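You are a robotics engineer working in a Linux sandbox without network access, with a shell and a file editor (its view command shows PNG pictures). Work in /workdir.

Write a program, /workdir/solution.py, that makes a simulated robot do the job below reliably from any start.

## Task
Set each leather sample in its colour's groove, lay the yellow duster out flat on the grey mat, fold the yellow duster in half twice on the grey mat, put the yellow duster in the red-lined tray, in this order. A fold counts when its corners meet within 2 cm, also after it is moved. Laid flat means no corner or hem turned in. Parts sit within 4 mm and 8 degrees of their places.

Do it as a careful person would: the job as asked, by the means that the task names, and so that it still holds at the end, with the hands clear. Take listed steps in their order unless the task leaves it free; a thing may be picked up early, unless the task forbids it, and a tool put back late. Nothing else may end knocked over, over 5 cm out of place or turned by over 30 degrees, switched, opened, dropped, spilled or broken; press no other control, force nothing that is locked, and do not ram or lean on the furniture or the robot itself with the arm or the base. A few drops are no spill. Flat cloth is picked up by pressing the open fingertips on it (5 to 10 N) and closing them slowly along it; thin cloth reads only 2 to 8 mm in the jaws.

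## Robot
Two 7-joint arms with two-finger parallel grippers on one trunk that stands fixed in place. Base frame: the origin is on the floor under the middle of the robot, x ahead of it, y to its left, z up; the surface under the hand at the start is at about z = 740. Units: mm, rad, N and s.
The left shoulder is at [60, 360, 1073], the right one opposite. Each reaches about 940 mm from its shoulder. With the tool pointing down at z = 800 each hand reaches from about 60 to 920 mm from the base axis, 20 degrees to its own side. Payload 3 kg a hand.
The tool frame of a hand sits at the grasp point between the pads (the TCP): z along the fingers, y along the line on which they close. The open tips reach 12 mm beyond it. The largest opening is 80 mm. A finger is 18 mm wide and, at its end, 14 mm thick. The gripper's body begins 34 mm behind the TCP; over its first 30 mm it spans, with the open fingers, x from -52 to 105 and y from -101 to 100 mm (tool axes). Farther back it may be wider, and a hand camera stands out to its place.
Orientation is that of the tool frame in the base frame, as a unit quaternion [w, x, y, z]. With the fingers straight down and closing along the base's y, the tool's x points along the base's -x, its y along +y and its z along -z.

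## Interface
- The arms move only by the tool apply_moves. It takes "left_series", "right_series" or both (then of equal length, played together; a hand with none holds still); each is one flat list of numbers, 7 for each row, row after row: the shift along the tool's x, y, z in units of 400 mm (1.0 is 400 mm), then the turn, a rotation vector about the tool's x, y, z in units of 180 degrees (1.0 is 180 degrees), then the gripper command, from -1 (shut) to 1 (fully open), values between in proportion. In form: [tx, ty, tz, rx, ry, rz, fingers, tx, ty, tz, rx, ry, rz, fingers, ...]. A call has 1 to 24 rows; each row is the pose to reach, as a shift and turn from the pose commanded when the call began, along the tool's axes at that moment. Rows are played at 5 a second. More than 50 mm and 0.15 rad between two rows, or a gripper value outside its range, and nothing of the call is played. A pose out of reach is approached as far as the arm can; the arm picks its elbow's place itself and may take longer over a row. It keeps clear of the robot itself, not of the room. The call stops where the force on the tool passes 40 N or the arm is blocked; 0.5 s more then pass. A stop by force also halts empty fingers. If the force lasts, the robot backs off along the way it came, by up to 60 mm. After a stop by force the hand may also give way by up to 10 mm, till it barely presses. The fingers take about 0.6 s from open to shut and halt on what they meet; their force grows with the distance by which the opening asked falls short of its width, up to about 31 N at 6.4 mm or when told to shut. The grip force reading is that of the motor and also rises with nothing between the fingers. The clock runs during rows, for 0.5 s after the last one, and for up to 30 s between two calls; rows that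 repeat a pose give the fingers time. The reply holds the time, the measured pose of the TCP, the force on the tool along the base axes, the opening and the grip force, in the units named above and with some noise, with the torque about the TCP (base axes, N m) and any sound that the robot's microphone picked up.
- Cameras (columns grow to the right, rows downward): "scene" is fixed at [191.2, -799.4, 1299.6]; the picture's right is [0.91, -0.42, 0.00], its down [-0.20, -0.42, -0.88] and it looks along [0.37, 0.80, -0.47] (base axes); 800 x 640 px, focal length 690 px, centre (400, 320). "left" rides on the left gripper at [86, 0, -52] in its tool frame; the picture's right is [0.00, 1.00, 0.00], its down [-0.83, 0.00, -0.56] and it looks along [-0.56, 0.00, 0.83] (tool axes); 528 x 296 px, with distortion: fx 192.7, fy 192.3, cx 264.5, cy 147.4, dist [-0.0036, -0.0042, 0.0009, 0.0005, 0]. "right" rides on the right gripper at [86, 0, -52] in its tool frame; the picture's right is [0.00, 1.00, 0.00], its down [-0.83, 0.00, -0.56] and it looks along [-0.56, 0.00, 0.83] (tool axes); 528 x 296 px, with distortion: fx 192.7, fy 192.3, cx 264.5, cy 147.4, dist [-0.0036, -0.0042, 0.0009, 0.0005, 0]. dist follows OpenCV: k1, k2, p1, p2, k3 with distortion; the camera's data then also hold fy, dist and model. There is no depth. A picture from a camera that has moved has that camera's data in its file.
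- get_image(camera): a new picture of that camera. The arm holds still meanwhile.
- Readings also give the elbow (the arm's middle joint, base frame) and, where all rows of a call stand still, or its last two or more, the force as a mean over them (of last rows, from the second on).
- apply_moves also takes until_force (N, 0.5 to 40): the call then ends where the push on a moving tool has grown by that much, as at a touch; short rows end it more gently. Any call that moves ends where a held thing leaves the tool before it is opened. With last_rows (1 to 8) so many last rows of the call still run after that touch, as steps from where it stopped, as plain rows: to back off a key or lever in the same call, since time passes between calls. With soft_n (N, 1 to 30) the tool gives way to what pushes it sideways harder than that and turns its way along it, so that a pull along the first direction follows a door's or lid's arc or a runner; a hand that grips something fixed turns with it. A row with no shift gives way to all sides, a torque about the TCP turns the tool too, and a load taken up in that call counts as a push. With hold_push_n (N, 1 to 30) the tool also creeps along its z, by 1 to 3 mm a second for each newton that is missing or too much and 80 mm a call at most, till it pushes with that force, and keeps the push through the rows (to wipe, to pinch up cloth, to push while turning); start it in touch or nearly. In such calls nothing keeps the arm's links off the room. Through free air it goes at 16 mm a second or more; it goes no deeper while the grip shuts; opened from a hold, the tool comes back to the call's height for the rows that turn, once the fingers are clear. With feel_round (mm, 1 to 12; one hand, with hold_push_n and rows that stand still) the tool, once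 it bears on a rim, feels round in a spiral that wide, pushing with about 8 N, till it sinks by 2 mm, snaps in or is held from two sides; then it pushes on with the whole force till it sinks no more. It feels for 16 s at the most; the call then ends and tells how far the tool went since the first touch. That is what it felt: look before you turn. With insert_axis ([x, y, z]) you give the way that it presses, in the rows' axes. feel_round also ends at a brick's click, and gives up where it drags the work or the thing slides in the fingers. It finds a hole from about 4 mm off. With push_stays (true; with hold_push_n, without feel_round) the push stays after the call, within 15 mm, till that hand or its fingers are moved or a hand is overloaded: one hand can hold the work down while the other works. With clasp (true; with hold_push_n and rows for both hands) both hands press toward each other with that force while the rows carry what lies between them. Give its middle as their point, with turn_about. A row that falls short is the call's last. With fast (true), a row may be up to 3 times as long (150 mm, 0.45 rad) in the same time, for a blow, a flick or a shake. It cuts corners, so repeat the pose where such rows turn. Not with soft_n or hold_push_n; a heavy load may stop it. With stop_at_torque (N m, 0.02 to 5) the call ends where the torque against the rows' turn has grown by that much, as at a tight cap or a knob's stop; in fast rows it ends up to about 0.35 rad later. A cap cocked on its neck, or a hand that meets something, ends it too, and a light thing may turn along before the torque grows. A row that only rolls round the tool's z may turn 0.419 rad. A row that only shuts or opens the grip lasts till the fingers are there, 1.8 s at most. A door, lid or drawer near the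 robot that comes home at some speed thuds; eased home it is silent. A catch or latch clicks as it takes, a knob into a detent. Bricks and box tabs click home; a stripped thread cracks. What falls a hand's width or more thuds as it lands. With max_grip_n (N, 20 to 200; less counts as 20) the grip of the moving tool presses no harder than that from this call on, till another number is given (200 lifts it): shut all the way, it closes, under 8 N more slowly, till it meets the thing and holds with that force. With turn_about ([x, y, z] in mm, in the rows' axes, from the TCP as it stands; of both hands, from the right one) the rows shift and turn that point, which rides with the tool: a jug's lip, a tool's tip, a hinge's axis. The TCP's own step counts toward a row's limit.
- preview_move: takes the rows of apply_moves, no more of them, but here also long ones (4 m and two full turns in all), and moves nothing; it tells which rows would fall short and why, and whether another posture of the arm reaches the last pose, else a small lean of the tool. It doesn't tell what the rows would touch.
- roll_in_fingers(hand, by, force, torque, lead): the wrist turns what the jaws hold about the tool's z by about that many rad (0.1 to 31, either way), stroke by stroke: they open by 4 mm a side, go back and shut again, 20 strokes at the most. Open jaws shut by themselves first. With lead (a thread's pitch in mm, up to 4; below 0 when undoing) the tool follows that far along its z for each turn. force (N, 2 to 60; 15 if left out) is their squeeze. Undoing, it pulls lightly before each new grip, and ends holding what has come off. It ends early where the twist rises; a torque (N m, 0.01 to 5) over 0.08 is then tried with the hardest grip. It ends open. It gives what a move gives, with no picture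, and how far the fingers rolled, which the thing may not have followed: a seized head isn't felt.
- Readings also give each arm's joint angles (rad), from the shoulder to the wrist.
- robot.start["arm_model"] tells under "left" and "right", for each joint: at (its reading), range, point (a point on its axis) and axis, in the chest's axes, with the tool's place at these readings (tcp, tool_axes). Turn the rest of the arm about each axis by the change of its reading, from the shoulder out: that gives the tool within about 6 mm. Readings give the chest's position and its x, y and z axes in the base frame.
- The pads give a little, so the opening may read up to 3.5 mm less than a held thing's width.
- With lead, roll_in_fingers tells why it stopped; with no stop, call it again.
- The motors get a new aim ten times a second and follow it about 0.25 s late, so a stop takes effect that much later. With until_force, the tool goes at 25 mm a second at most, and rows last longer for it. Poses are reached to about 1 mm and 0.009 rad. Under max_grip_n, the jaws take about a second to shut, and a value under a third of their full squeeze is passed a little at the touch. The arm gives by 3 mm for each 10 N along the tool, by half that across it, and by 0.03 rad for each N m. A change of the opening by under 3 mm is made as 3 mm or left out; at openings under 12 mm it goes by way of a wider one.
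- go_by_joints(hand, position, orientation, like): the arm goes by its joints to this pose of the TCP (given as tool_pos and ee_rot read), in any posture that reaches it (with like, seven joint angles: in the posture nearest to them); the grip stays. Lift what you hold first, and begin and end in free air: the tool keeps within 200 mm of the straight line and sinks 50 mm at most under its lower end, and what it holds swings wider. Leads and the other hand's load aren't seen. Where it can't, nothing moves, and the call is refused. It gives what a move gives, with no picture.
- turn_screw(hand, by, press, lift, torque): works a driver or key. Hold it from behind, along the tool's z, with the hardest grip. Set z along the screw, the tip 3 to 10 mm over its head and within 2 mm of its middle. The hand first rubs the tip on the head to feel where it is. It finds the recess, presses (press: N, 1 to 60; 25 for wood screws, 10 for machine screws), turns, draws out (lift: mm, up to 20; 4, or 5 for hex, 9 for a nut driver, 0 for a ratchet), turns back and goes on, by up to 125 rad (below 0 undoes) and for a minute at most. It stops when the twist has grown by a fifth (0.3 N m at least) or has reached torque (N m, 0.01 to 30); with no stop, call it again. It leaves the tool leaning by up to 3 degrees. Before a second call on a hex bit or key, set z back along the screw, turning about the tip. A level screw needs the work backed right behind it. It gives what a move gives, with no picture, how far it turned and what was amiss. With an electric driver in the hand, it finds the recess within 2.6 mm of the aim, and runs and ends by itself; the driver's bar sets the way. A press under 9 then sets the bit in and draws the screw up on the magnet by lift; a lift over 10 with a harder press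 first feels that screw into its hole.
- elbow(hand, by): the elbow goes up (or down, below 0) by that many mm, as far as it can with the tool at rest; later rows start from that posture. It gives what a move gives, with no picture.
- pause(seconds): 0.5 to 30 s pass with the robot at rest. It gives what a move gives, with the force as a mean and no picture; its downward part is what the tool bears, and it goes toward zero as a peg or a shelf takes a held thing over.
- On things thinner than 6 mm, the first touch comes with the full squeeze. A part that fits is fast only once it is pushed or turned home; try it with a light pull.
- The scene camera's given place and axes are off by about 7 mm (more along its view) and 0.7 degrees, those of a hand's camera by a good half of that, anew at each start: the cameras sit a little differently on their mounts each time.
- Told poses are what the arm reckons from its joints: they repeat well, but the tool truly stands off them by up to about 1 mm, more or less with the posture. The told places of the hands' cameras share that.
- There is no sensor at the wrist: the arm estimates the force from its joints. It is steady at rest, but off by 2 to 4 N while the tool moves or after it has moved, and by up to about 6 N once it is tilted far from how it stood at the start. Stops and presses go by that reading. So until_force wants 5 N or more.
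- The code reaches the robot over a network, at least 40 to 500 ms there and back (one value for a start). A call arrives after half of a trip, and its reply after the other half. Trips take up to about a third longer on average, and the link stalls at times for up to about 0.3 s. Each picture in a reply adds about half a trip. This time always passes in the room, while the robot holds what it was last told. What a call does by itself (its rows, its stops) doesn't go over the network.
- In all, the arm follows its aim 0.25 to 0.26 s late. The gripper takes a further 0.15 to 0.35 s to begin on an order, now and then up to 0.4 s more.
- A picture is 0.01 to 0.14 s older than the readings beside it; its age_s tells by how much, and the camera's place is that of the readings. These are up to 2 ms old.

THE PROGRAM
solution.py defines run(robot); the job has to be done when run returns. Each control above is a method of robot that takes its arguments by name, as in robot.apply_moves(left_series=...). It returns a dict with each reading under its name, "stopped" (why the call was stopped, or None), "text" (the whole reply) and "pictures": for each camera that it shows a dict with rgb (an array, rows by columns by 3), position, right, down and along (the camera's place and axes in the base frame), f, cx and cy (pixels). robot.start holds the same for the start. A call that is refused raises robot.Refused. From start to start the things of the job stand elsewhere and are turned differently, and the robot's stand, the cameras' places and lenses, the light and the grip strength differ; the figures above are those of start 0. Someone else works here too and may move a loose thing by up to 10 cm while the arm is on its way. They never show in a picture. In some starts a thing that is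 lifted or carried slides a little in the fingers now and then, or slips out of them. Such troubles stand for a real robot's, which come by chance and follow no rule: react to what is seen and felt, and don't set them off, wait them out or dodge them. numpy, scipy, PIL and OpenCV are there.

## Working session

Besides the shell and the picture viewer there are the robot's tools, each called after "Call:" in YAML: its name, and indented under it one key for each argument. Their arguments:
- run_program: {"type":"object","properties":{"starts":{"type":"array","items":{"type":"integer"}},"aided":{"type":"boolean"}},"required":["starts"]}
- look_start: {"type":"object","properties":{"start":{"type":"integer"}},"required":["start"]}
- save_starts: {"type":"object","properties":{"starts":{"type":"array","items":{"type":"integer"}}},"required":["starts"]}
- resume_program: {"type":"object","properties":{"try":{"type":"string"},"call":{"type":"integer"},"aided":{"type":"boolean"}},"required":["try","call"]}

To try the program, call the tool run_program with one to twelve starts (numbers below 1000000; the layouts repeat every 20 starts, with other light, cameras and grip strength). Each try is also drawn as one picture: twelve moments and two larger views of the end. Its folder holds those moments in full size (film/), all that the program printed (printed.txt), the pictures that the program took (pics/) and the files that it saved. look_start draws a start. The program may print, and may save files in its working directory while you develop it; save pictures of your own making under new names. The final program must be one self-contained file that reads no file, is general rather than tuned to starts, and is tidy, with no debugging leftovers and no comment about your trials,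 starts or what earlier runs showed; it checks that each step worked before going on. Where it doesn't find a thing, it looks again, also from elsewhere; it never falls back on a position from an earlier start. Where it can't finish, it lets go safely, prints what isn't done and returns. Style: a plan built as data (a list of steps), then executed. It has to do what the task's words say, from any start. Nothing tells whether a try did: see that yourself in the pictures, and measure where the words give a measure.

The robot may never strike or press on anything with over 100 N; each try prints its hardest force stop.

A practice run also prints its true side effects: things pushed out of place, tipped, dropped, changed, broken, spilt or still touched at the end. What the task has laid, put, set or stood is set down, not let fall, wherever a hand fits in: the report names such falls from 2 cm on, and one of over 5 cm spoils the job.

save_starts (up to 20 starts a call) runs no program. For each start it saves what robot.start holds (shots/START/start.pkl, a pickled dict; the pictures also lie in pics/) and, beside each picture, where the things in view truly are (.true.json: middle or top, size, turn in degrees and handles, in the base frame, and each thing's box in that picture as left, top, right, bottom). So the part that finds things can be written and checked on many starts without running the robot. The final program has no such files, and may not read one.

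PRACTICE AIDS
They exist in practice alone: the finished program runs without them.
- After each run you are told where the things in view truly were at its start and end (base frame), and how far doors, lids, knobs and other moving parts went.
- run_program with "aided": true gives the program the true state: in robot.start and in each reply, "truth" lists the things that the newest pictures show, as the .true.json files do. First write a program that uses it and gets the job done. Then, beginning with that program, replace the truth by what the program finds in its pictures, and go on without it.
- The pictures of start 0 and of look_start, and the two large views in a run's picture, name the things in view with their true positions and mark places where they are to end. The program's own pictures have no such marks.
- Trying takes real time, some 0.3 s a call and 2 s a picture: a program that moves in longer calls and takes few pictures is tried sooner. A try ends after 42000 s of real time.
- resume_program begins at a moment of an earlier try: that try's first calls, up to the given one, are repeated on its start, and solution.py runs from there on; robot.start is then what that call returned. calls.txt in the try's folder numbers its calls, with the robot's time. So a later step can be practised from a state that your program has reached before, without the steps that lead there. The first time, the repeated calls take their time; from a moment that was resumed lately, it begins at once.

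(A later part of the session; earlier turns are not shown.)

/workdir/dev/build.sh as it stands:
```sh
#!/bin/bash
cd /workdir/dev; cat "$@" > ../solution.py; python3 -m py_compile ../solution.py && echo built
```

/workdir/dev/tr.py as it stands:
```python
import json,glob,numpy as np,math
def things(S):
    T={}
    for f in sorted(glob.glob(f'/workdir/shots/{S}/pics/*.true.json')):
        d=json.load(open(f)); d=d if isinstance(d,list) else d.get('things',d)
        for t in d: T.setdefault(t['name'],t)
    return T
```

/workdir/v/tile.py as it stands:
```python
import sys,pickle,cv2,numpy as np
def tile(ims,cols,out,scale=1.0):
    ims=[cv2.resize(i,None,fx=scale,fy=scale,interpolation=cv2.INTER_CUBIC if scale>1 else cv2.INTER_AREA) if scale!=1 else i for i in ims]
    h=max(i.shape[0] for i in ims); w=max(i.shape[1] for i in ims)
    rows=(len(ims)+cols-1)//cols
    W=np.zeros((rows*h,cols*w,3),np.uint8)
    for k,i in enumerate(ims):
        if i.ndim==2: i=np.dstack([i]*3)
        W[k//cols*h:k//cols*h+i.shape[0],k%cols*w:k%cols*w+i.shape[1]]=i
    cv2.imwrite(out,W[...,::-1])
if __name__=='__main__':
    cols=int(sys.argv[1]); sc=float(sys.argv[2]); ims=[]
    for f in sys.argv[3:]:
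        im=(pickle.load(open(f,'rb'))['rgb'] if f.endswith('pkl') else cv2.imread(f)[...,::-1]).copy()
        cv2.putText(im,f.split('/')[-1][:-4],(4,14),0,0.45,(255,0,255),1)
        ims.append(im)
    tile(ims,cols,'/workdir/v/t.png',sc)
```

```bash
cd /workdir; cat src/samples.py src/debug.py src/x2.py dev/L.py
```

```text
# ---------------------------------------------------------------- the samples

Hold = namedtuple("Hold", "pose drop")     # a held sample's pose in the hand's level frame, and its underside below the TCP


class Sorter:
    """Sets the samples in their grooves, with the right hand."""

    HAND = "right"
    SEARCH_SPOTS = ((140, -290), (-70, -290), (130, -60), (-70, -60), (140, -480), (-70, -480), (30, 120))
    BITE = 3.5          # the fingertips' height over a held sample's underside
    STEEPEST_LEAN = 21

    def __init__(self, site):
        self.site, self.arms = site, site.arms
        self.board = None
        self.dots = None
        self.loose = {}     # groove number -> where its sample was last seen
        self.filled = set()

    @property
    def empty(self):
        return [number for number in range(len(GROOVE_APEXES)) if number not in self.filled]

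    def look_from(self, pose):
        here = self.arms.pos(self.HAND)
        self.arms.go(self.HAND, To(at(here, max(here[2], min(pose.pos[2], self.site.table + 90)))), pose)
        return self.arms.look(self.HAND)

    def hand_frame(self):
        return np.r_[self.arms.pos(self.HAND)[:2], self.arms.turn(self.HAND)[0]]

    # ---- finding

    def find_board(self):
        """Finds the board and reads the colour of each groove's dot."""
        site = self.site
        for spot in self.SEARCH_SPOTS[1:]:
            rough = spot_board(self.look_from(vantage(site.point(*spot), 340, 0)), site.table)
            if rough is None:
                continue
            view = self.look_from(vantage(at(rough.pose, rough.top), 210, wrap(rough.pose[2] + 90, 180)))
            rough = spot_board(view, site.table, rough.pose)
            board = rough and fit_board(view, rough, self.empty, 3.0)
            if board and board.dot_tones(view) is not None:
                self.board, self.dots = board, board.dot_tones(view)
                return
        raise Hitch("the grooved board is not found")

    def find_samples(self, wanted):
        """Looks round till the wanted grooves' samples are seen, and matches all loose ones to the dots by colour."""
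        site, seen = self.site, []
        for spot in self.SEARCH_SPOTS:
            view = self.look_from(vantage(site.point(*spot), 340, 0))
            if site.leaflet is None:
                site.leaflet = spot_leaflet(view, site.table)
            for sample in spot_samples(view, site.mat, site.table, view.eye, 640):
                off_board = square_distance(local(sample.pose, self.board.pose), BOARD_HALF_SIZE) > 3
                if off_board and sample.quality > 0.7:
                    seen.append(sample)
            seen.sort(key=lambda sample: -sample.quality)
            seen = [one for i, one in enumerate(seen) if all(length((one.pose - other.pose)[:2]) > 15 for other in seen[:i])]
            costs = np.array([[tone_gap(sample.tone, self.dots[number]) + 1 - sample.quality for sample in seen]
                              for number in self.empty]).reshape(len(self.empty), len(seen))
            pairs = zip(*optimize.linear_sum_assignment(np.minimum(costs, 0.5)))
            self.loose = {self.empty[row]: seen[column].pose for row, column in pairs if costs[row, column] < 0.42}
            print('seen', len(seen), np.round(costs.min(1), 2) if seen else '', site.leaflet)  #DBG
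            if all(number in self.loose for number in wanted):
                return
        if not self.loose:
            raise Hitch("no loose sample is found")

    def survey(self):
        self.find_board()
        self.find_samples(self.empty)

    def best_match(self, tone):
        return min(self.empty, key=lambda number: tone_gap(tone, self.dots[number]))

    def close_look(self, number, yaw):
        """Measures a sample from straight over it, with the hand turned for the grasp; None if it has gone."""
        site, pose = self.site, self.loose[number]
        turn = (yaw, 0, 0)
        over = site.clear_of_leaflet(at(pose[:2] + 12 * heading(yaw), site.table + 85), turn, 25)
        view = self.look_from(To(over, turn, 16))
        sample = fit_sample(view, pose, site.mat, site.table)
        if sample and sample.quality > 0.75 and self.best_match(sample.tone) == number:
            return sample.pose
        for sample in spot_samples(view, site.mat, site.table, pose, 360):
            if sample.quality > 0.75 and tone_gap(sample.tone, self.dots[number]) < 0.25:
                return sample.pose
        return None

    # ---- picking up

    def grasp_pose(self, pose, yaw, lean, opening):
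        """The TCP's pose at a sample's apex; a leaning hand keeps its lower finger still while the fingers close."""
        site, turn = self.site, (yaw, 0, lean)
        axes, slant = attitude(turn), math.sin(math.radians(abs(lean)))
        downhill = -np.sign(axes[2, 1]) * axes[:, 1] * (lean != 0)
        lower_finger = placed([(x, y) for x in (-9, 9) for y in (12, 18)], np.r_[pose[:2], yaw + 180 * (lean > 0)])
        floor = site.table + MAT_THICKNESS * (on_mat(lower_finger, site.mat).min() < 0)
        height = max(ground_under(pose, site.mat, site.table) + self.BITE, floor + 0.7 + 17 * slant)
        tips = at(pose, height) + at(downhill, 0) * 4 * slant - downhill * max(opening / 2 - SAMPLE_HALF_WIDTH - 1.5, 0)
        return To(tips - TIP * axes[:, 2], turn, opening)

    def choose_grasp(self, pose):
        """The hand's yaw and lean for a sample: clear of the leaflet, and able to turn on to the groove."""
        options = []
        for offset in (90, -90):
            yaw, yaw_at_board = (yaw_facing(self.HAND, heading(a + offset)) for a in (pose[2], self.board.pose[2]))
            awkward = sum(100 * (not -105 < a < 205) for a in (yaw, yaw_at_board)) + (abs(yaw) + 2 * abs(yaw_at_board)) / 90
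            for lean in range(-self.STEEPEST_LEAN, self.STEEPEST_LEAN + 1, 3):
                lack = max(10 - self.site.clearance(*self.grasp_pose(pose, yaw, lean, 16)[:2]), 0)
                options.append((awkward + abs(lean) + 5 * lack, yaw, lean))
        return min(options)[1:]

    def locate(self, number):
        """The sample's pose from close by, with the hand left over it, and the grasp for it."""
        for _ in range(4):
            if number not in self.loose:
                self.find_samples([number])
                if number not in self.loose:
                    break
            before = self.loose[number]
            pose = self.close_look(number, self.choose_grasp(before)[0])
            if pose is None:
                del self.loose[number]
                continue
            self.loose[number] = pose
            if length((pose - before)[:2]) < 12 and abs(wrap(pose[2] - before[2])) < 12:
                yaw, lean = self.choose_grasp(before)
                return pose, yaw + wrap(pose[2] - before[2]), lean
        raise Hitch("the sample is not found")

    def pick(self, number):
        """Takes the sample by its middle and lifts it just clear of the board's top."""
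        site, arms, hand = self.site, self.arms, self.HAND
        pose, yaw, lean = self.locate(number)
        ajar, shut = (self.grasp_pose(pose, yaw, lean, opening) for opening in (16, 6))
        arms.go(hand, To(site.clear_of_leaflet(ajar.pos + (0, 0, 45), ajar.turn, 15), ajar.turn),
                To(ajar.pos + (0, 0, 14), ajar.turn))
        if arms.go(hand, ajar, step=4, until_force=7) and arms.pos(hand)[2] > ajar.pos[2] + 2:
            raise Hitch("the fingers came down on something")
        arms.go(hand, To(shut.pos, shut.turn, 4), To(shut.pos, shut.turn, 0))
        dbg_pick(self, number, pose, yaw, lean)  #DBG
        del self.loose[number]
        if not 1.5 < arms.width(hand) < 8:
            raise Hitch("the fingers did not close on the sample")
        drop = TIP + self.BITE if lean == 0 else TIP + 5
        lifted = at(shut.pos, site.table + 28 + drop)
        arms.go(hand, To(lifted), To(site.clear_of_leaflet(lifted, (yaw, 0, 0), 25), (yaw, 0, 0)), step=15)
        return self.inspect(wrap(pose[2] - yaw), drop)

    def inspect(self, offset, drop):
        """Measures how the sample sits in the fingers; offset is its yaw less the hand's, 90 or -90."""
        site, frame = self.site, self.hand_frame()

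        def posed(change):
            yaw = frame[2] + 90 * np.sign(offset) + math.degrees(change[0] / ARC_RADIUS)
            grip = frame[:2] + change[1] * leftward(heading(frame[2]))
            return np.r_[grip - placed(arc_points(change[0]), vec(0, 0, yaw)), yaw]

        foot = self.arms.pos(self.HAND)[2] - drop
        seen = fit_outline(self.arms.look(self.HAND), site.mat, site.table, foot, posed, 2)
        pose = seen.pose if seen and seen.quality > 0.6 else posed(np.zeros(2))
        hold = Hold(np.r_[local(pose, frame), pose[2] - frame[2]], drop)
        print('  hold', hold.pose.round(2), seen and round(seen.quality, 2), end=' ')  #DBG
        return hold

    # ---- setting down

    def over_groove(self, number, hold, height):
        """The hand's pose that has the held sample's underside at that height over the top of its groove."""
        groove, top = self.board.groove(number)
        yaw = yaw_facing(self.HAND, heading(groove[2] - hold.pose[2]))
        return To(at(groove[:2] - placed(hold.pose[:2], vec(0, 0, yaw)), top + height + hold.drop), (yaw, 0, 0))

    def insert(self, number, hold):
        site, arms, hand = self.site, self.arms, self.HAND
        arms.go(hand, self.over_groove(number, hold, 14), step=30)
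        view = arms.look(hand)
        rough = spot_board(view, site.table, self.board.pose)
        moved = rough is None or length((rough.pose - self.board.pose)[:2]) > 8
        print('spot %.2f' % spot_board.info, moved, end=' ')  #DBG
        others = [n for n in self.empty if n != number] or [number]
        board = None if moved else fit_board(view, self.board, others, 0.3)
        if board:
            print('board', (board.pose - self.board.pose).round(2), *fit_board.info, end=' ')  #DBG
            self.board = board
        arms.go(hand, self.over_groove(number, hold, 3))
        arms.go(hand, self.over_groove(number, hold, -GROOVE_DEPTH - 3), step=2, until_force=6)
        depth = self.board.groove(number)[1] - (arms.pos(hand)[2] - hold.drop)
        print('depth %.1f' % depth, end=' ')  #DBG
        arms.go(hand, To(grip=13))
        here, yaw = arms.pos(hand), arms.turn(hand)[0]
        arms.go(hand, To(here + (0, 0, 15)), To(here + at(10 * heading(yaw), 75)))
        view = arms.look(hand)
        self.filled.add(number)
        if self.empty:
            self.board = fit_board(view, self.board, self.empty, 0.5) or self.board
        dbg_set(self, number)  #DBG

    def set_sample(self, number):
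        self.insert(number, self.pick(number))


# ---------------------------------------------------------------- DEBUG
import pickle, sys, time as _time
_T0 = _time.time()
_look, _move = Arms.look, Arms.move
DBG = {'n': 0, 'truth': {}, 'tag': None}
def _note(r):
    for t in (r.get('truth') or []): DBG['truth'][t['name']] = t
def look(self, side, tag=None):
    r = self.robot.get_image(camera=side); _note(r)
    p = r['pictures'][side]; d = dict(p)
    d['reading'] = {k: v for k, v in self.reading.items() if k not in ('pictures', 'text', 'truth')}
    d['truth'] = r.get('truth'); d['mount'] = self.mount[side]; d['gain'] = self.gain[side]; d['side'] = side; d['grip'] = self.grip[side]
    name = '%03d_%s_%s' % (DBG['n'], side[0], tag or sys._getframe(1).f_code.co_name); DBG['n'] += 1
    pickle.dump(d, open(name + '.pkl', 'wb'))
    v = View(p, self.mount[side], self.gain[side]); v.name = name
    return v
def move(self, ways, *a, **k):
    try:
        return _move(self, ways, *a, **k)
    except Hitch as e:
        f = sys._getframe(1); st = []
        while f and len(st) < 4: st.append(f'{f.f_code.co_name}:{f.f_lineno}'); f = f.f_back
        print('STOP', self.reading['time_s'], st, str(e)[:110]); raise
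    finally:
        _note(self.reading)
Arms.look, Arms.move = look, move
def T(name):
    for k, t in DBG['truth'].items():
        if k.startswith(name): return t
NAMES = ('tan', 'black', 'red l', 'teal', 'brown', 'silver', 'pink')
def tpose(n):
    t = T(NAMES[n]); return t and np.r_[placed(vec(-4.1, 0), vec(*t['centre'][:2], t['yaw'])), t['yaw']]
def dbg_pick(self, n, pose, yaw, lean):
    a = self.arms; tp = DBG.get('first', {}).get(n)
    print(NAMES[n][:3], 't', a.reading['time_s'], 'yaw %.0f lean %d' % (yaw, lean), 'w', a.width('right'), end=' ')
    if lean: print('clear %.0f' % self.site.clearance(a.pos('right'), a.turn('right')), end=' '); a.look('right', 'lean')
def dbg_set(self, n):
    t, B = T(NAMES[n]), T('grooved')
    if t and B:
        bp = vec(*B['centre'][:2], B['yaw'])
        print('=>', (local(tpose(n), bp) - (GROOVE_APEXES[n], 0)).round(1), wrap(t['yaw'] - B['yaw']), 'tilt', t['tilt'], t['foot_top_z'])
    else: print()
def run(robot):
    np.set_printoptions(precision=2, suppress=True); _note(robot.start)
    site = Site(robot); so = Sorter(site)
    site.get_bearings(); print('mat err', site.mat[:2] - T('grey mat')['top'][:2], site.table)
    so.survey()
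    for n in range(7):
        try: so.set_sample(n)
        except Hitch as e:
            print('HITCH', n, e); a = site.arms; a.look('right', 'hitch'); a.go('right', To(grip=16)); a.go('right', To(a.pos('right') + (0, 0, 60)))
    print(site.arms.reading['time_s'], _time.time() - _T0)
import sys, glob, pickle, numpy as np, cv2, time
np.set_printoptions(precision=2, suppress=True, linewidth=170)
sys.path.insert(0,'/workdir/v'); sys.path.insert(0,'/workdir/dev')
from tile import tile
from tr import things
import os
for m in ('core','sight','board','site','samples','cloth'):
    f=f'/workdir/src/{m}.py'
    if os.path.exists(f): exec(compile(open(f).read(),f,'exec'),globals())
def pk(run,pat): return [pickle.load(open(f,'rb'))|{'file':f} for f in sorted(glob.glob(f'/workdir/runs/{run}/{pat}.pkl'))]
def tget(d,name):
    for t in d.get('truth') or []:
        if t['name'].startswith(name): return t
def show(ims,cols,scale=1): tile([np.clip(i,0,255).astype(np.uint8) for i in ims],cols,'/workdir/v/t.png',scale)
```

```bash
cd /workdir; cat src/build.sh; cat dev/lib0.py; ls dev runs | head -100
```

```text
#!/bin/bash
cd /workdir/src; cat "$@" > ../solution.py; python3 -m py_compile ../solution.py && echo built
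import math, pickle, time, traceback
import cv2
import numpy as np
from scipy.spatial.transform import Rotation as Rot

DOWN = np.diag([-1.0, 1.0, -1.0])
def rz(a): return Rot.from_rotvec([0, 0, math.radians(a)]).as_matrix()
def ry(a): return Rot.from_rotvec([0, math.radians(a), 0]).as_matrix()
def rx(a): return Rot.from_rotvec([math.radians(a), 0, 0]).as_matrix()
def down(yaw=0.0, pitch=0.0, roll=0.0):
    return rz(yaw) @ ry(pitch) @ rx(roll) @ DOWN
def V(*a): return np.array(a, float)

class Bot:
    def __init__(self, robot):
        self.robot = robot
        self.last = robot.start
        self.grip = {s: (robot.start[s + '_gripper_width'] if robot.start[s+'_gripper_width']>12 else 0) for s in ('left', 'right')}
        self.n = 0
        self.verbose = True
    def pos(self, s): return np.array(self.last[s + '_tool_pos'], float)
    def rot(self, s):
        w, x, y, z = self.last[s + '_ee_rot']
        return Rot.from_quat([x, y, z, w]).as_matrix()
    def width(self, s): return self.last[s + '_gripper_width']
    def force(self, s): return np.array(self.last[s + '_ft_force'])
    def show(self, tag=''):
        r = self.last
        print(tag, 't', r['time_s'], 'stop', r['stopped'], *[f"\n   {s} {r[s+'_tool_pos']} q {r[s+'_ee_rot']} F {r[s+'_ft_force']} w {r[s+'_gripper_width']} g {r[s+'_grasp_force']} j {r[s+'_joint angles']}" for s in ('left', 'right')])
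    def dense(self, paths, step, turn):
        n = max(len(p) for p in paths.values())
        cur = {s: (self.pos(s), self.rot(s), self.grip[s]) for s in paths}
        out = {s: [] for s in paths}
        for i in range(n):
            nxt = {}
            k = 1
            for s, p in paths.items():
                w = list(p[min(i, len(p) - 1)]) + [None] * 3
                nxt[s] = tuple(c if x is None else (np.array(x, float) if j < 2 else x) for j, (x, c) in enumerate(zip(w[:3], cur[s])))
                a = Rot.from_matrix(cur[s][1].T @ nxt[s][1]).magnitude()
                k = max(k, math.ceil(np.linalg.norm(nxt[s][0] - cur[s][0]) / step), math.ceil(a / turn))
            for s in paths:
                rv = Rot.from_matrix(cur[s][1].T @ nxt[s][1]).as_rotvec()
                for j in range(1, k + 1):
                    f = j / k
                    out[s].append((cur[s][0] + f * (nxt[s][0] - cur[s][0]), cur[s][1] @ Rot.from_rotvec(f * rv).as_matrix(), cur[s][2] + f * (nxt[s][2] - cur[s][2])))
            cur = nxt
        return out
    def rows(self, s, poses):
        p0, r0 = self.pos(s), self.rot(s)
        out = []
        for p, r, g in poses:
            out += list(r0.T @ (p - p0) / 400) + list(Rot.from_matrix(r0.T @ r).as_rotvec() / math.pi) + [float(np.clip(g / 40 - 1, -1, 1))]
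        return [float(x) for x in out]
    def play(self, paths, step=40.0, turn=0.13, **kw):
        d = self.dense(paths, step, turn)
        n = len(next(iter(d.values())))
        per = math.ceil(n / math.ceil(n / (24 if turn<0.125 else 22)))
        for i in range(0, n, per):
            args = {s + '_series': self.rows(s, d[s][i:i + per]) for s in d}
            self.last = self.robot.apply_moves(**args, **kw)
            for s in d: self.grip[s] = d[s][i:i + per][-1][2]
            if self.last['stopped']:
                if 'as much as was asked' not in self.last['stopped']: print('STOPPED', self.last['time_s'], [f.name+':'+str(f.lineno) for f in traceback.extract_stack()[-4:-1]], self.last['stopped'][:90])
                return False
        return True
    def go(self, s, *way, **kw): return self.play({s: list(way)}, **kw)
    def look(self, cam, tag=None):
        r = self.robot.get_image(camera=cam)
        p = r['pictures'][cam]
        if tag:
            d = dict(p); d['reading'] = {k: v for k, v in self.last.items() if k not in ('pictures',)}; d['truth'] = r.get('truth')
            pickle.dump(d, open(f'{tag}.pkl', 'wb'))
        return p
    def truth(self, name, r=None):
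        t = (r or self.last).get('truth') or []
        for x in t:
            if x['name'] == name: return x
def aim(zdir, xdir):
    z = np.array(zdir, float); z /= np.linalg.norm(z)
    x = np.array(xdir, float); x -= z * (x @ z); x /= np.linalg.norm(x)
    return np.array([x, np.cross(z, x), z]).T
def dus(b, tag=''):
    t = b.truth('yellow duster')
    print(tag, 'T', t and (t['own_corners'], t['lies_open'], t['top_z']))
    return t
MAT = 742.0
def view(target, dist, yaw, pitch=22.0):
    R = rz(yaw) @ ry(pitch) @ DOWN
    d = R @ V(-math.sin(math.radians(23)), 0, math.cos(math.radians(23)))
    return (np.array(target, float) - dist * d - R @ V(86, 0, -52), R)
def sync(b):
    b.last = b.robot.pause(seconds=0.5)
    for s in ('left','right'): b.grip[s] = b.width(s) if b.width(s) > 12 else 0
def corners(b, tag=''):
    t = dus(b, tag); return np.array(t['own_corners'])
def shut(b, sides, n=8, push=7, to=0):
    paths = {}
    for s in sides:
        p, R, g = b.pos(s), b.rot(s), b.grip[s]
        paths[s] = [(p + V(0, 0, -0.15 * (i % 2)), R, g + (to - g) * min(1, (i + 1) / n)) for i in range(n + 3)]
    b.play(paths, hold_push_n=push)
def pinch(b, targets, opening=40, z=MAT):
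    b.play({s: [(V(p[0], p[1], z + 70), R, opening), (V(p[0], p[1], z + 19),)] for s, (p, R) in targets.items()})
    for s, (p, R) in targets.items():
        b.go(s, (V(p[0], p[1], z + 5), R), until_force=5, step=5)
    shut(b, list(targets)); b.show('pinched')
def shut(b, sides, n=2, push=7, to=0):
    paths = {}
    for s in sides:
        p, R, g = b.pos(s), b.rot(s), b.grip[s]
        paths[s] = [(p, R, g + (to - g) * min(1, (i + 1) / n)) for i in range(n)]
    b.play(paths, hold_push_n=push)
def unit(v): v=np.array(v,float); return v/np.linalg.norm(v)
def flat(v): return V(v[0],v[1],0)
def show2(b, tag=''):
    r=b.last; print(tag, r['time_s'], *[(r[s+'_tool_pos'], r[s+'_gripper_width'], r[s+'_grasp_force'], r[s+'_ft_force']) for s in ('left','right')])
def pinch(b, targets, opening=40, z=MAT):
    b.play({s: [(V(p[0], p[1], z + 70), R, opening), (V(p[0], p[1], z + 15),)] for s, (p, R) in targets.items()})
    shut(b, list(targets)); show2(b, 'pinched')
def edge_pinch(b, Pr, Pl, inner, a=20, d=20, opening=30):
    e = unit(flat(Pl-Pr)); n = V(-e[1], e[0], 0); n *= np.sign(n@(inner-Pr))
    phi = math.degrees(math.atan2(-e[0], e[1]))
    pinch(b, {'right': (Pr+a*e+d*n, down(90+phi)), 'left': (Pl-a*e+d*n, down(-90+phi))}, opening)
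    return e, n
def pair(x, y, z, D, g=None, pitch=0):
    return {'left': (V(x, y+D/2, z), ry(pitch)@down(-90), g), 'right': (V(x, y-D/2, z), ry(pitch)@down(90), g)}
def both(b, *ws, **kw): return b.play({s: [w[s] for w in ws] for s in ('left','right')}, **kw)
def overview(b, tag):
    b.play({'left':[(b.pos('left')+V(0,0,70),),view((520,60,MAT),400,0)+(80,)], 'right':[(b.pos('right')+V(0,0,70),),(V(480,-330,950),None,80)]})
    b.look('left',tag); sync(b); return corners(b, tag)
def pinch(b, targets, opening=40, z=MAT, n=3):
    b.play({s: [(V(p[0], p[1], z + 70), R, opening), (V(p[0], p[1], z + 19),)] for s, (p, R) in targets.items()})
    for s, (p, R) in targets.items():
        f0 = b.force(s)
        b.go(s, (V(p[0], p[1], z + 7), R), until_force=5, step=4); print(s, 'touch', b.pos(s), f0, b.force(s))
        g = b.grip[s]; p = b.pos(s)
        b.go(s, *[(p, R, x) for x in [g] + list(np.linspace(g, 0, n + 1)[1:])], hold_push_n=7); print(s, 'shut', b.last['time_s'], b.pos(s), b.force(s), b.width(s), b.last[s+'_grasp_force'])
def yaw_for(s, out):
    a = math.degrees(math.atan2(-out[1], -out[0]))
    lo = -125 if s == 'right' else -235
    return (a - lo) % 360 + lo
def scoop(b, jobs, tag=None, gap=12, press=1.2, z=MAT):
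    # jobs: side -> (edge point, inward normal, camera direction, hem length)
    W = {}
    for s, (P, n, out, h) in jobs.items():
        R = down(yaw_for(s, out)); o = h + gap
        W[s] = (flat(P) + n * (h - o / 2), R, o, n)
    b.play({s: [(V(*b.pos(s)[:2], max(b.pos(s)[2], z + 60)),), (p + V(0,0,z+60), R, o), (p + V(0,0,z+19),)] for s, (p, R, o, n) in W.items()})
    for s, (p, R, o, n) in W.items():
        b.go(s, (p + V(0,0,z+7), R), until_force=5, step=4); q = b.pos(s) - V(0,0,press); print(s, 'touch', b.pos(s))
        ws = list(np.arange(o, 0, -4.0)[1:]) + [0, 0]
        rows = [(q + n*(o-w)/2*0.85 + V(0,0,max(0,(14-w)/14*6.5)), R, w) for w in ws]
        if tag:
            k = sum(w >= 13 for w in ws)
            b.go(s, *rows[:k]); b.look(s, tag+s[0]+'0'); b.go(s, *[(r[0]+V(0,0,press*0),)+r[1:] for r in rows[k:]]); b.look(s, tag+s[0]+'1')
        else: b.go(s, *rows)
        print(s, 'shut', b.pos(s), b.force(s), b.width(s), b.last[s+'_grasp_force'])
def leaned(n, deg):
    # the finger on the -n side goes lower
    return Rot.from_rotvec(np.cross(n, V(0,0,1))*math.radians(deg)).as_matrix()
def scoop(b, jobs, tag=None, gap=10, press=1.5, z=MAT, lean=2.5, rise_at=12):
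    W = {}
    for s, (P, n, out, h) in jobs.items():
        R = leaned(n, lean) @ down(yaw_for(s, out)); o = h + gap
        W[s] = (flat(P) + n * (h - o / 2) - flat(R[:,2])*12, R, o, n)
    b.play({s: [(V(*b.pos(s)[:2], max(b.pos(s)[2], z + 50)),), (p + V(0,0,z+50), R, o), (p + V(0,0,z+20),)] for s, (p, R, o, n) in W.items()})
    for s, (p, R, o, n) in W.items():
        b.go(s, (p + V(0,0,z+7), R), until_force=5, step=4); q = b.pos(s) - V(0,0,press); zt=b.pos(s)[2]
        ws = list(np.arange(o, 0, -4.0)[1:]) + [0, 0]
        k = math.tan(math.radians(lean))
        rows = [(q + n*(o-w)/2*0.85 + V(0,0,-(o-w)/2*k + max(0,(rise_at-w)/rise_at*7.5)), R, w) for w in ws]
        b.go(s, *rows)
        if tag: b.look(s, tag+s[0])
        print(tag, s, 'touch', zt, 'shut', b.pos(s), b.force(s), b.width(s), b.last[s+'_grasp_force'])
def nip(b, jobs, tag=None, press=1.5, z=MAT, rise_at=15, lean=0.0, follow=0.0):
    # jobs: side -> (centre, closing direction, camera direction, opening)
    W = {}
    for s, (P, n, out, o) in jobs.items():
        R = leaned(n, lean) @ down(yaw_for(s, out))
        W[s] = (flat(P), R, o, n)
    b.play({s: [(V(*b.pos(s)[:2], max(b.pos(s)[2], z + 50)),), (p + V(0,0,z+50), R, o), (p + V(0,0,z+21),)] for s, (p, R, o, n) in W.items()})
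    for s, (p, R, o, n) in W.items():
        b.go(s, (p + V(0,0,z+7), R), until_force=5, step=4); q = b.pos(s) - V(0,0,press); zt=b.pos(s)[2]
        ws = list(np.arange(o, 0, -4.0)[1:]) + [0, 0]
        rows = [(q + n*(o-w)/2*follow + (R[:,0]*0.6*(-1)**i if not follow else 0) + V(0,0,max(0,(rise_at-w)/rise_at*7)), R, w) for i,w in enumerate(ws)]
        t=b.last['time_s']; b.go(s, *rows)
        if tag: b.look(s, tag+s[0]+'0')
        print(tag, s, 'touch', zt, 'shut %.1f'%(b.last['time_s']-t), b.pos(s), b.force(s), b.width(s), b.last[s+'_grasp_force'])
def oview(b, tag):
    b.play({'left':[(b.pos('left')+V(0,0,70),),view((520,60,MAT),330,0)+(80,)], 'right':[(b.pos('right')+V(0,0,70),),(V(480,-330,950),None,80)]})
    b.look('left',tag); sync(b); return corners(b, tag)
def nip1(b, s, P, out, o=44, press=1.5, z=MAT, rise_at=15, tag=None, drift=None, rise=7):
    R = down(yaw_for(s, out)); p = flat(P)
    b.go(s, (V(*b.pos(s)[:2], max(b.pos(s)[2], z + 45)),), (p + V(0,0,z+45), R, o), (p + V(0,0,z+21),))
    b.go(s, (p + V(0,0,z+7), R), until_force=5, step=4); q = b.pos(s) - V(0,0,press); zt=b.pos(s)[2]; tq=np.array(b.last[s+'_torque'])@R[:,0]
    ws = list(np.arange(o, 0, -4.0)[1:]) + [0, 0]
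    dr = V(0,0,0) if drift is None else drift
    rows = [(q + dr*(o-w)/2 + R[:,0]*0.6*(-1)**i + V(0,0,max(0,(rise_at-w)/rise_at*rise)), R, w) for i,w in enumerate(ws)]
    b.go(s, *rows)
    if tag: b.look(s, tag+s[0]+'0')
    print(tag, s, 'touch', zt, 'tq %.2f'%tq, 'w', b.width(s))
    return b.width(s) > 0.7
def tr(b, tag=''):
    b.look('scene'); sync(b); return corners(b, tag)
def nip1(b, s, P, out, o=44, press=1.0, z=MAT, rise_at=20, tag=None, drift=None, rise=8, tilt=0, dw=4.0):
    R = rz(yaw_for(s, out)) @ ry(tilt) @ DOWN; p = flat(P) - flat(R[:,2])*12
    b.go(s, (V(*b.pos(s)[:2], max(b.pos(s)[2], z + 45)),), (p + V(0,0,z+45), R, o), (p + V(0,0,z+24),))
    b.go(s, (p + V(0,0,z+7), R), until_force=5, step=4); q = b.pos(s) - V(0,0,press); zt=b.pos(s)[2]
    ws = list(np.arange(o, 0, -dw)[1:]) + [0, 0]
    dr = V(0,0,0) if drift is None else drift
    rows = [(q + dr*(o-w)/2 + R[:,0]*0.6*(-1)**i*(drift is None) + V(0,0,max(0,(rise_at-w)/rise_at*rise)), R, w) for i,w in enumerate(ws)]
    ok = b.go(s, *rows)
    if tag: b.look(s, tag+s[0]+'0')
    print(tag, s, 'touch', zt, 'w', b.width(s))
    return ok and 0.7 < b.width(s) < 9
def sides(c): return np.round([np.linalg.norm((c[i]-c[i-1])[:2]) for i in range(4)])
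def spread(b, s, to, z=MAT, press=1.0, drift=None, first=12):
    p=b.pos(s); R=b.rot(s)
    b.go(s,(V(p[0],p[1],z+22),R,first))
    b.go(s,(V(p[0],p[1],z+7),R), until_force=5, step=4); q=b.pos(s)-V(0,0,press); zt=b.pos(s)[2]
    dr = V(0,0,0) if drift is None else drift
    ws=np.linspace(first,to,9)[1:]
    b.go(s,*[(q+dr*(i+1)/8+R[:,0]*0.6*(-1)**i,R,w) for i,w in enumerate(ws)],(q+dr+R[:,0]*0.6,),(q+dr-R[:,0]*0.6,),(q+dr+V(0,0,25),))
    return zt
def tc(b): 
    t=b.truth('yellow duster'); return np.array(t['own_corners']), t['top_z'], t['lies_open']
def nip1(b, s, P, out, o=44, press=1.0, z=MAT, rise_at=20, tag=None, drift=None, rise=8, tilt=0, dw=4.0, hover=45):
    R = rz(yaw_for(s, out)) @ ry(tilt) @ DOWN; p = flat(P) - flat(R[:,2])*12
    b.go(s, (V(*b.pos(s)[:2], max(b.pos(s)[2], z + hover)),), (p + V(0,0,z+hover), R, o), (p + V(0,0,z+24),))
    b.go(s, (p + V(0,0,z+7), R), until_force=5, step=4); q = b.pos(s) - V(0,0,press); b.zt=b.pos(s)[2]
    ws = list(np.arange(o, 0, -dw)[1:]) + [0, 0]
    dr = V(0,0,0) if drift is None else drift
    rows = [(q + dr*(o-w)/2 + R[:,0]*0.6*(-1)**i*(drift is None) + V(0,0,max(0,(rise_at-w)/rise_at*rise)), R, w) for i,w in enumerate(ws)]
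    ok = b.go(s, *rows)
    if tag: b.look(s, tag+s[0]+'0')
    return ok and 0.7 < b.width(s) < 9
def touch(b, s, p, R, z):
    for k in range(4):
        b.go(s, (V(p[0],p[1],z+7), R), until_force=5, step=4)
        if b.pos(s)[2] < z+18: break
    return b.pos(s)
def nip1(b, s, P, out, o=44, press=1.0, z=MAT, rise_at=20, tag=None, drift=None, rise=8, tilt=0, dw=4.0, hover=45):
    R = rz(yaw_for(s, out)) @ ry(tilt) @ DOWN; p = flat(P) - flat(R[:,2])*12
    b.go(s, (V(*b.pos(s)[:2], max(b.pos(s)[2], z + hover)),), (p + V(0,0,z+hover), R, o), (p + V(0,0,z+24),))
    q = touch(b,s,p,R,z) - V(0,0,press); b.zt=b.pos(s)[2]
    ws = list(np.arange(o, 0, -dw)[1:]) + [0, 0]
    dr = V(0,0,0) if drift is None else drift
    rows = [(q + dr*(o-w)/2 + R[:,0]*0.6*(-1)**i*(drift is None) + V(0,0,max(0,(rise_at-w)/rise_at*rise)), R, w) for i,w in enumerate(ws)]
    ok = b.go(s, *rows)
    if tag: b.look(s, tag+s[0]+'0')
    return ok and 0.7 < b.width(s) < 18
def lay_round(b, c, i, j, tag, C=V(517,60,0), inset=36, extra=20):
    # i: left corner, j: right corner
    e = unit(flat(c[i]-c[j])); n = V(e[1],-e[0],0); n *= np.sign(n@(c.mean(0)-c[i]))
    for s,k,d in (('left',i,e),('right',j,-e)):
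        if not nip1(b,s,c[k]-18*d+inset*n,d,44,tag=tag): print('MISS',s,b.width(s)); return False
    D=min(np.linalg.norm(b.pos('left')-b.pos('right'))+3,258); u=-np.sign(n[0])
    def pr(x,z,g=None,D=D): return pair(C[0]+u*x,C[1],z,D,g)
    end=148-inset-22-extra
    both(b,pr(70,830),pr(-20,950),pr(end-290,1020),step=30); print(tag,'hang',tc(b))
    both(b,pr(end-20,782),pr(end+12,776),step=22)
    both(b,pr(end+4,764),pr(end+4,764,12),step=6)
    for s in ('left','right'): b.look(s,tag+s[0]+'1')
    Q={s:touch(b,s,b.pos(s),b.rot(s),MAT)-V(0,0,1) for s in ('left','right')}
    R={s:b.rot(s) for s in Q}; sg={'left':1,'right':-1}
    b.play({s:[(Q[s]+V(u*(22+extra)*f,sg[s]*4*f,0),R[s],12+44*f) for f in np.linspace(0,1,12)[1:]]+[(Q[s]+V(u*(23+extra),sg[s]*4,0),),(Q[s]+V(u*(24+extra),sg[s]*4,0),),(Q[s]+V(u*(24+extra),sg[s]*4,25),)] for s in Q})
    for s in ('left','right'): b.look(s,tag+s[0]+'2')
    c,top,op=tc(b); print(tag,c.tolist(),sides(c),top,op,b.last['time_s']); return True
def touch(b, s, p, R, z):
    for k in range(4):
        b.go(s, (V(p[0],p[1],z+9), R), until_force=5, step=2)
        if b.pos(s)[2] < z+17: break
    return b.pos(s)
def slide(b, c, i, j, dist, tag, z=MAT, apart=6):
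    e = unit(flat(c[i]-c[j])); n = V(e[1],-e[0],0); n *= np.sign(n@(c.mean(0)-c[i]))
    W={s:(flat(c[k])-18*d+22*n, down(yaw_for(s,d)),d) for s,k,d in (('left',i,e),('right',j,-e))}
    b.play({s:[(V(*b.pos(s)[:2],max(b.pos(s)[2],z+50)),),(p+V(0,0,z+50),R,0),(p+V(0,0,z+20),)] for s,(p,R,d) in W.items()})
    Q={s:touch(b,s,p,R,z)-V(0,0,0.5) for s,(p,R,d) in W.items()}
    b.play({s:[(Q[s]-n*10+d*apart,R),(Q[s]-n*dist+d*apart,),(Q[s]-n*dist+d*apart+V(0,0,25),)] for s,(p,R,d) in W.items()},step=8)
    c,top,op=tc(b); print(tag,c.tolist(),sides(c),top,op,b.last['time_s']); return c
def lay_round(b, c, i, j, tag, C=V(517,60,0), over=30):
    e = unit(flat(c[i]-c[j])); n = V(e[1],-e[0],0); n *= np.sign(n@(c.mean(0)-c[i]))
    for s,k,d in (('left',i,e),('right',j,-e)):
        if not nip1(b,s,c[k]-16*d+12*n,d,44,tag=tag,drift=0.75*n): print('MISS',s,b.width(s)); return False
    D=min(np.linalg.norm(b.pos('left')-b.pos('right'))+2,262); u=-np.sign(n[0])
    def pr(x,z,g=None,D=D): return pair(C[0]+u*x,C[1],z,D,g)
    end=148-30+over
    both(b,pr(70,830),pr(-20,950),pr(end-330,1035),step=30)
    both(b,pr(end-40,778),pr(end,763),step=22)
    both(b,pr(end+2,763,15),pr(end+4,763,40),pr(end+30,761,60),pr(end+45,761,60),pr(end+45,790,60),step=10)
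    for s in ('left','right'): b.look(s,tag+s[0]+'1')
    c,top,op=tc(b); print(tag,c.tolist(),sides(c),top,op,b.last['time_s']); return True
def gaps(c): 
    return np.round([np.linalg.norm(c[i]-c[j]) for i,j in ((0,3),(1,2),(0,1),(2,3),(0,2),(1,3))])
def rep(b,tag):
    c,top,op=tc(b); print(tag,c.astype(int).tolist(),gaps(c),top,op,b.last['time_s']); return c
def fold1(b,c,C=V(517,60,0),u=1,o=46):
    k=np.argsort(c[:,1]); Rm=c[k[:2]].mean(0); Lm=c[k[2:]].mean(0); e=unit(flat(Lm-Rm))
    b.play({'left':[(V(520,260,850),down(-90))], 'right':[(V(520,-200,850),down(90))]})
    for s,P,d in (('left',Lm,e),('right',Rm,-e)):
        if not nip1(b,s,P-18*d,d,o,tag='b'): print('MISS',s,b.width(s)); return False
    D=np.linalg.norm(b.pos('left')-b.pos('right'))-1
    def pr(x,z,g=None,D=D): return pair(C[0]+u*x,C[1],z,D,g)
    b.play({s:[(V(*b.pos(s)[:2],905),)] for s in ('left','right')},step=20)
    both(b,pr(-130,905),pr(-130,904),step=20); rep(b,'hang')
    both(b,pr(10,778),pr(55,763),step=15); rep(b,'laid')
    both(b,pr(57,763,15),pr(59,763,40),pr(85,762,60),pr(100,762,60),pr(100,790,60),step=10)
    b.look('left','bl3'); b.look('right','br3'); rep(b,'fold1'); return True
def tilted(s,out,tilt=-12): return rz(yaw_for(s,out))@ry(tilt)@DOWN
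def fold2(b,c,hem='left',C=V(517,60,0),u=1,o=48,back=14,tag='c',W=149):
    other='right' if hem=='left' else 'left'
    k=np.argsort(c[:,1]); Rm=c[k[:2]].mean(0); Lm=c[k[2:]].mean(0); e=unit(flat(Lm-Rm)); n=V(e[1],-e[0],0)
    H=flat(Rm+Lm)/2; R=tilted(hem,-n); R2=tilted(other,n)
    b.play({hem:[(V(400,260,850) if hem=='left' else V(400,-200,850),R)], other:[(V(620,-200,900) if hem=='left' else V(620,260,900),R2)]})
    p=H+20*n-flat(R[:,2])*12
    b.go(hem,(p+V(0,0,MAT+45),R,o),(p+V(0,0,MAT+22),)); q=touch(b,hem,p,R,MAT+2); print('zt',q[2])
    q=q-V(0,0,1); b.go(hem,(q,),(q+back*n,),(q+(back+1)*n,),(q+(back+2)*n,),(q+(back+2)*n+V(0,0,10),),step=4); b.look(hem,tag+'p'); rep(b,'pushed')
    ok=nip1(b,hem,H+11*n,-n,o,tag=tag,tilt=-12,hover=24,z=MAT+1); print(b.zt,b.width(hem)); rep(b,'pinched')
    if not ok: return False
    ok=nip1(b,other,H+(W-14)*n,n,o,tag=tag,tilt=-12,hover=40,z=MAT+2); print(b.zt,b.width(other)); rep(b,'pinched')
    if not ok: return False
    D=np.linalg.norm(b.pos('left')-b.pos('right'))-1; print('D',D)
    def pr(y,z,g=None): return {hem:(V(C[0]-D/2,C[1]+u*y,z),tilted(hem,V(-1,0,0)),g),other:(V(C[0]+D/2,C[1]+u*y,z),tilted(other,V(1,0,0)),g)}
    b.play({s:[(V(*b.pos(s)[:2],905),)] for s in ('left','right')},step=20)
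    both(b,pr(-130,905),pr(-130,904),step=20); rep(b,'hang'); b.look('scene',tag+'_s')
    both(b,pr(10,781),pr(55,767),step=15); rep(b,'laid')
    both(b,pr(57,767,15),pr(59,767,40),pr(85,767,60),pr(100,767,60),pr(100,795,60),step=10)
    b.look('left',tag+'l3'); b.look('right',tag+'r3'); rep(b,'fold2')
    b.play({s:[(b.pos(s)+V(0,90 if s=='left' else -200,80),)] for s in ('left','right')})
    return True
def transfer(b,P,n,T=V(435,366,744),tag='d'):
    # P: middle of the folded edge, n: inward normal
    if not nip1(b,'left',P+12*n,V(-1,0,0)+0*n,48,tag=tag,drift=0.75*n,z=MAT+4,rise_at=24,rise=9): print('MISS',b.width('left')); return False
    print(b.zt,b.width('left')); rep(b,'pinched'); R=down(0)
    def at(y,z,g=None): return (V(T[0],T[1]+y,z),R,g)
    b.go('left',(V(*(b.pos('left')+50*n)[:2],860),),(V(*(b.pos('left')+60*n)[:2],925),),at(-125,925),step=20); rep(b,'hang'); b.look('scene',tag+'_s'); b.look('left',tag+'l1')
    b.go('left',at(-110,895),at(20,785),at(52,770),step=12); rep(b,'laid')
    b.go('left',at(53,770,15),at(54,770,36),at(60,770,36),at(60,820,36),step=10); b.look('left',tag+'l3')
    b.go('left',view(T,260,0)+(80,)); b.look('left','t'); rep(b,'tray')
def transfer(b,P,n,T=V(435,366,744),tag='d'):
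    if not nip1(b,'left',P+12*n,V(0,1,0),48,tag=tag,drift=0.75*n,z=MAT+4,rise_at=24,rise=9): print('MISS',b.width('left')); return False
    print(b.zt,b.width('left')); rep(b,'pinched'); R=down(-90)
    def at(x,z,g=None): return (V(T[0]+x,T[1],z),R,g)
    b.go('left',(V(*(b.pos('left')+50*n)[:2],860),),(V(*(b.pos('left')+60*n)[:2],935),),step=20); rep(b,'hang'); b.look('scene',tag+'_s'); b.look('left',tag+'l1')
    b.go('left',at(-120,935),at(-105,895),step=25);b.look('scene',tag+'_s2'); b.go('left',at(20,785),at(52,770),step=12); rep(b,'laid')
    b.go('left',at(53,770,15),at(54,770,36),at(60,770,36),at(60,820,36),step=10); b.look('left',tag+'l3')
    b.go('left',view(T,260,0)+(80,)); b.look('left','t'); rep(b,'tray')
def scoop2(b, s, P, n, out, span=42, gap=12, lean=2.3, press=1.5, z=MAT, tag=None, rise_at=24, rise=9):
    R = leaned(n, lean) @ down(yaw_for(s, out)); o=span+gap; p = flat(P) + n*(span-o/2) - flat(R[:,2])*12
    b.go(s, (V(*b.pos(s)[:2], max(b.pos(s)[2], z + 55)),), (p + V(0,0,z+55), R, o), (p + V(0,0,z+24),))
    q = touch(b,s,p,R,z+1) - V(0,0,press); b.zt=b.pos(s)[2]
    ws = list(np.arange(o, 0, -4.0)[1:]) + [0, 0]; k=math.tan(math.radians(lean))
    rows = [(q + n*(o-w)/2*0.9 + V(0,0,-(o-w)/2*k+max(0,(rise_at-w)/rise_at*rise)), R, w) for i,w in enumerate(ws)]
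    k=sum(w>=22 for w in ws); b.go(s,*rows[:k]); b.look(s,tag+s[0]+'a'); dz=V(0,0,rows[k-1][0][2]-b.pos(s)[2]); rows=[(r[0]-dz,)+r[1:] for r in rows[k:]]
    ok = b.go(s, *rows)
    if tag: b.look(s, tag+s[0]+'0')
    return ok and 0.7 < b.width(s) < 22
def transfer(b,P,n,T=V(435,366,744),tag='d'):
    if not scoop2(b,'left',P,n,V(0,1,0),tag=tag,rise_at=10,rise=6): print('MISS',b.width('left')); return False
    print(b.zt,b.width('left')); rep(b,'pinched'); R=down(-90)
    def at(x,z,g=None): return (V(T[0]+x,T[1],z),R,g)
    b.go('left',(V(*(b.pos('left')+50*n)[:2],860),),(V(*(b.pos('left')+60*n)[:2],925),),step=20); rep(b,'hang'); b.look('scene',tag+'_s'); b.look('left',tag+'l1')
    b.go('left',at(-110,925),at(-95,890),step=25);b.look('scene',tag+'_s2'); b.go('left',at(20,785),at(50,770),step=12); rep(b,'laid')
    b.go('left',at(51,770,20),at(52,770,40),at(58,770,40),at(58,820,40),step=10); b.look('left',tag+'l3')
    b.go('left',view(T,260,0)+(80,)); b.look('left','t'); rep(b,'tray')
def tp(c,D,g=None,yaw=0,tilt=-13):
    d=rz(yaw)@V(0,1,0)
    return {'left':(V(*c)+d*D/2,rz(-90+yaw)@ry(tilt)@DOWN,g),'right':(V(*c)-d*D/2,rz(90+yaw)@ry(tilt)@DOWN,g)}
def fold2(b,c,C=V(517,60,0),o=48,back=14,tag='c',W=149,taut=2):
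    hem,other='left','right'
    k=np.argsort(c[:,1]); Rm=c[k[:2]].mean(0); Lm=c[k[2:]].mean(0); e=unit(flat(Lm-Rm)); n=V(e[1],-e[0],0)
    H=flat(Rm+Lm)/2; R=tilted(hem,-n,-13); R2=tilted(other,n,-13)
    b.play({hem:[(V(400,260,850),R)], other:[(V(620,-200,900),R2)]})
    if back:
        p=H+20*n-flat(R[:,2])*12
        b.go(hem,(p+V(0,0,MAT+45),R,o),(p+V(0,0,MAT+22),)); q=touch(b,hem,p,R,MAT+2)-V(0,0,1)
        b.go(hem,(q,),(q+back*n,),(q+(back+1)*n,),(q+(back+2)*n,),(q+(back+2)*n+V(0,0,10),),step=4); b.look(hem,tag+'p')
    ok=nip1(b,hem,H+12*n,-n,o,tag=tag,tilt=-13,hover=24,z=MAT+1); print(b.zt,b.width(hem))
    if not ok: return False
    ok=nip1(b,other,H+(W-12)*n,n,o,tag=tag,tilt=-13,hover=40,z=MAT+2); print(b.zt,b.width(other)); rep(b,'pinched')
    if not ok: return False
    D=np.linalg.norm(b.pos('left')-b.pos('right'))+taut; print('D',D); m=(b.pos('left')+b.pos('right'))/2
    def pr(x,z,g=None): return tp((C[0]+x,C[1],z),D,g)
    both(b,tp((m[0],m[1],905),D,yaw=90),step=20)
    both(b,*[tp((m[0]+(C[0]-130-m[0])*f,C[1],905),D,yaw=90*(1-f)) for f in np.linspace(0,1,16)[1:]],pr(-130,904)); rep(b,'hang'); b.look('scene',tag+'_s')
    both(b,pr(10,781),pr(55,764),step=15); rep(b,'laid')
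    both(b,pr(55,764,15),pr(55,764,40),pr(55,765,40),pr(55,810,40),step=10)
    b.look('left',tag+'l3'); b.look('right',tag+'r3'); rep(b,'fold2')
    b.last=b.robot.pause(seconds=1.5)
    return D
def regrasp(b,c,D,span=24,gap=14,lean=2.0,tag='d'):
    n=V(-1,0,0); o=span+gap; W=tp(flat(c)+n*(span-o/2),D)
    W={s:(p,leaned(n,lean)@R) for s,(p,R,g) in W.items()}
    b.play({s:[(p+V(0,0,MAT+55),R,o),(p+V(0,0,MAT+24),)] for s,(p,R) in W.items()})
    Q={s:touch(b,s,p,R,MAT+2)-V(0,0,1) for s,(p,R) in W.items()}; print([q[2] for q in Q.values()])
    ws=list(np.linspace(o,8,9)[1:])
    b.play({s:[(Q[s]+n*(o-w)/2*0.9,R,w) for w in ws]+[(Q[s]+n*((o-8)/2*0.9+i),R,8) for i in (1,0,1)]+[(Q[s]+n*((o-8)/2*0.9+2)+V(0,0,z),R,0) for z in (2,5,7,8)] for s,(p,R) in W.items()})
    for s in W: b.look(s,tag+s[0]+'0')
    print(b.width('left'),b.width('right')); rep(b,'regrasp')
def carry(b,D,T=V(435,366,744),tag='d'):
    m=(b.pos('left')+b.pos('right'))/2
    def pr(x,z,g=None): return tp((T[0]+x,T[1],z),D,g)
    both(b,tp((m[0]-60,m[1],850),D),tp((m[0]-90,m[1],930),D),step=20); rep(b,'hang'); b.look('scene',tag+'_s')
    both(b,pr(-110,930),pr(-100,900),step=25); both(b,pr(20,785),pr(52,768),step=12); rep(b,'laid'); print(b.pos('right'))
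    both(b,pr(53,768,20),pr(54,768,36),pr(60,768,36),pr(60,830,36),step=10)
    b.play({'left':[view(T,260,0)+(80,)],'right':[(V(480,-100,900),)]}); b.look('left','t'); rep(b,'tray')
def nip1(b, s, P, out, o=44, press=1.0, z=MAT, tag=None, drift=None, tilt=0, hover=45):
    R = rz(yaw_for(s, out)) @ ry(tilt) @ DOWN; p = flat(P) - flat(R[:,2])*12
    b.go(s, (V(*b.pos(s)[:2], max(b.pos(s)[2], z + hover)),), (p + V(0,0,z+hover), R, o), (p + V(0,0,z+22),))
    q = touch(b,s,p,R,z) - V(0,0,press); b.zt=b.pos(s)[2]
    ws = list(np.linspace(o, 10, 1+round((o-10)/4))[1:]) + [10,10,0,0,0,0]; up=[0]*(len(ws)-4)+[3,6,8,9]
    dr = V(0,0,0) if drift is None else drift
    rows = [(q + dr*(o-w)/2 + R[:,0]*0.6*(-1)**i + V(0,0,up[i]), R, w) for i,w in enumerate(ws)]
    ok = b.go(s, *rows)
    if tag: b.look(s, tag+s[0]+'0')
    return ok and 0.7 < b.width(s) < 18
dev:
L.py
M031.pkl
build.sh
cam.py
e1.py
e10.py
e11.py
e12.py
e13.py
e14.py
e15.py
e16.py
e17.py
e18.py
e19.py
e2.py
e20.py
e21.py
e3.py
e4.py
e5.py
e6.py
e7.py
e8.py
e9.py
lib0.py
t1.py
t10.py
t11.py
t12.py
t13.py
t14.py
t2.py
t3.py
t4.py
t5.py
t6.py
t7.py
t8.py
t9.py
tr.py

runs:
002_start0
003_start0
004_start0
005_start0
006_start0
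007_start0
008_start0
009_start0
010_start0
011_start0
012_start0
013_start0
014_start0
015_start0
016_start0
017_start0
018_start0
019_start0
020_start0
021_start0
022_start0
023_start0
024_start0
025_start0
026_start0
027_start0
028_start0
029_start0
030_start0
031_start0
031_start13
031_start17
031_start6
032_start1
032_start13
032_start17
032_start6
```

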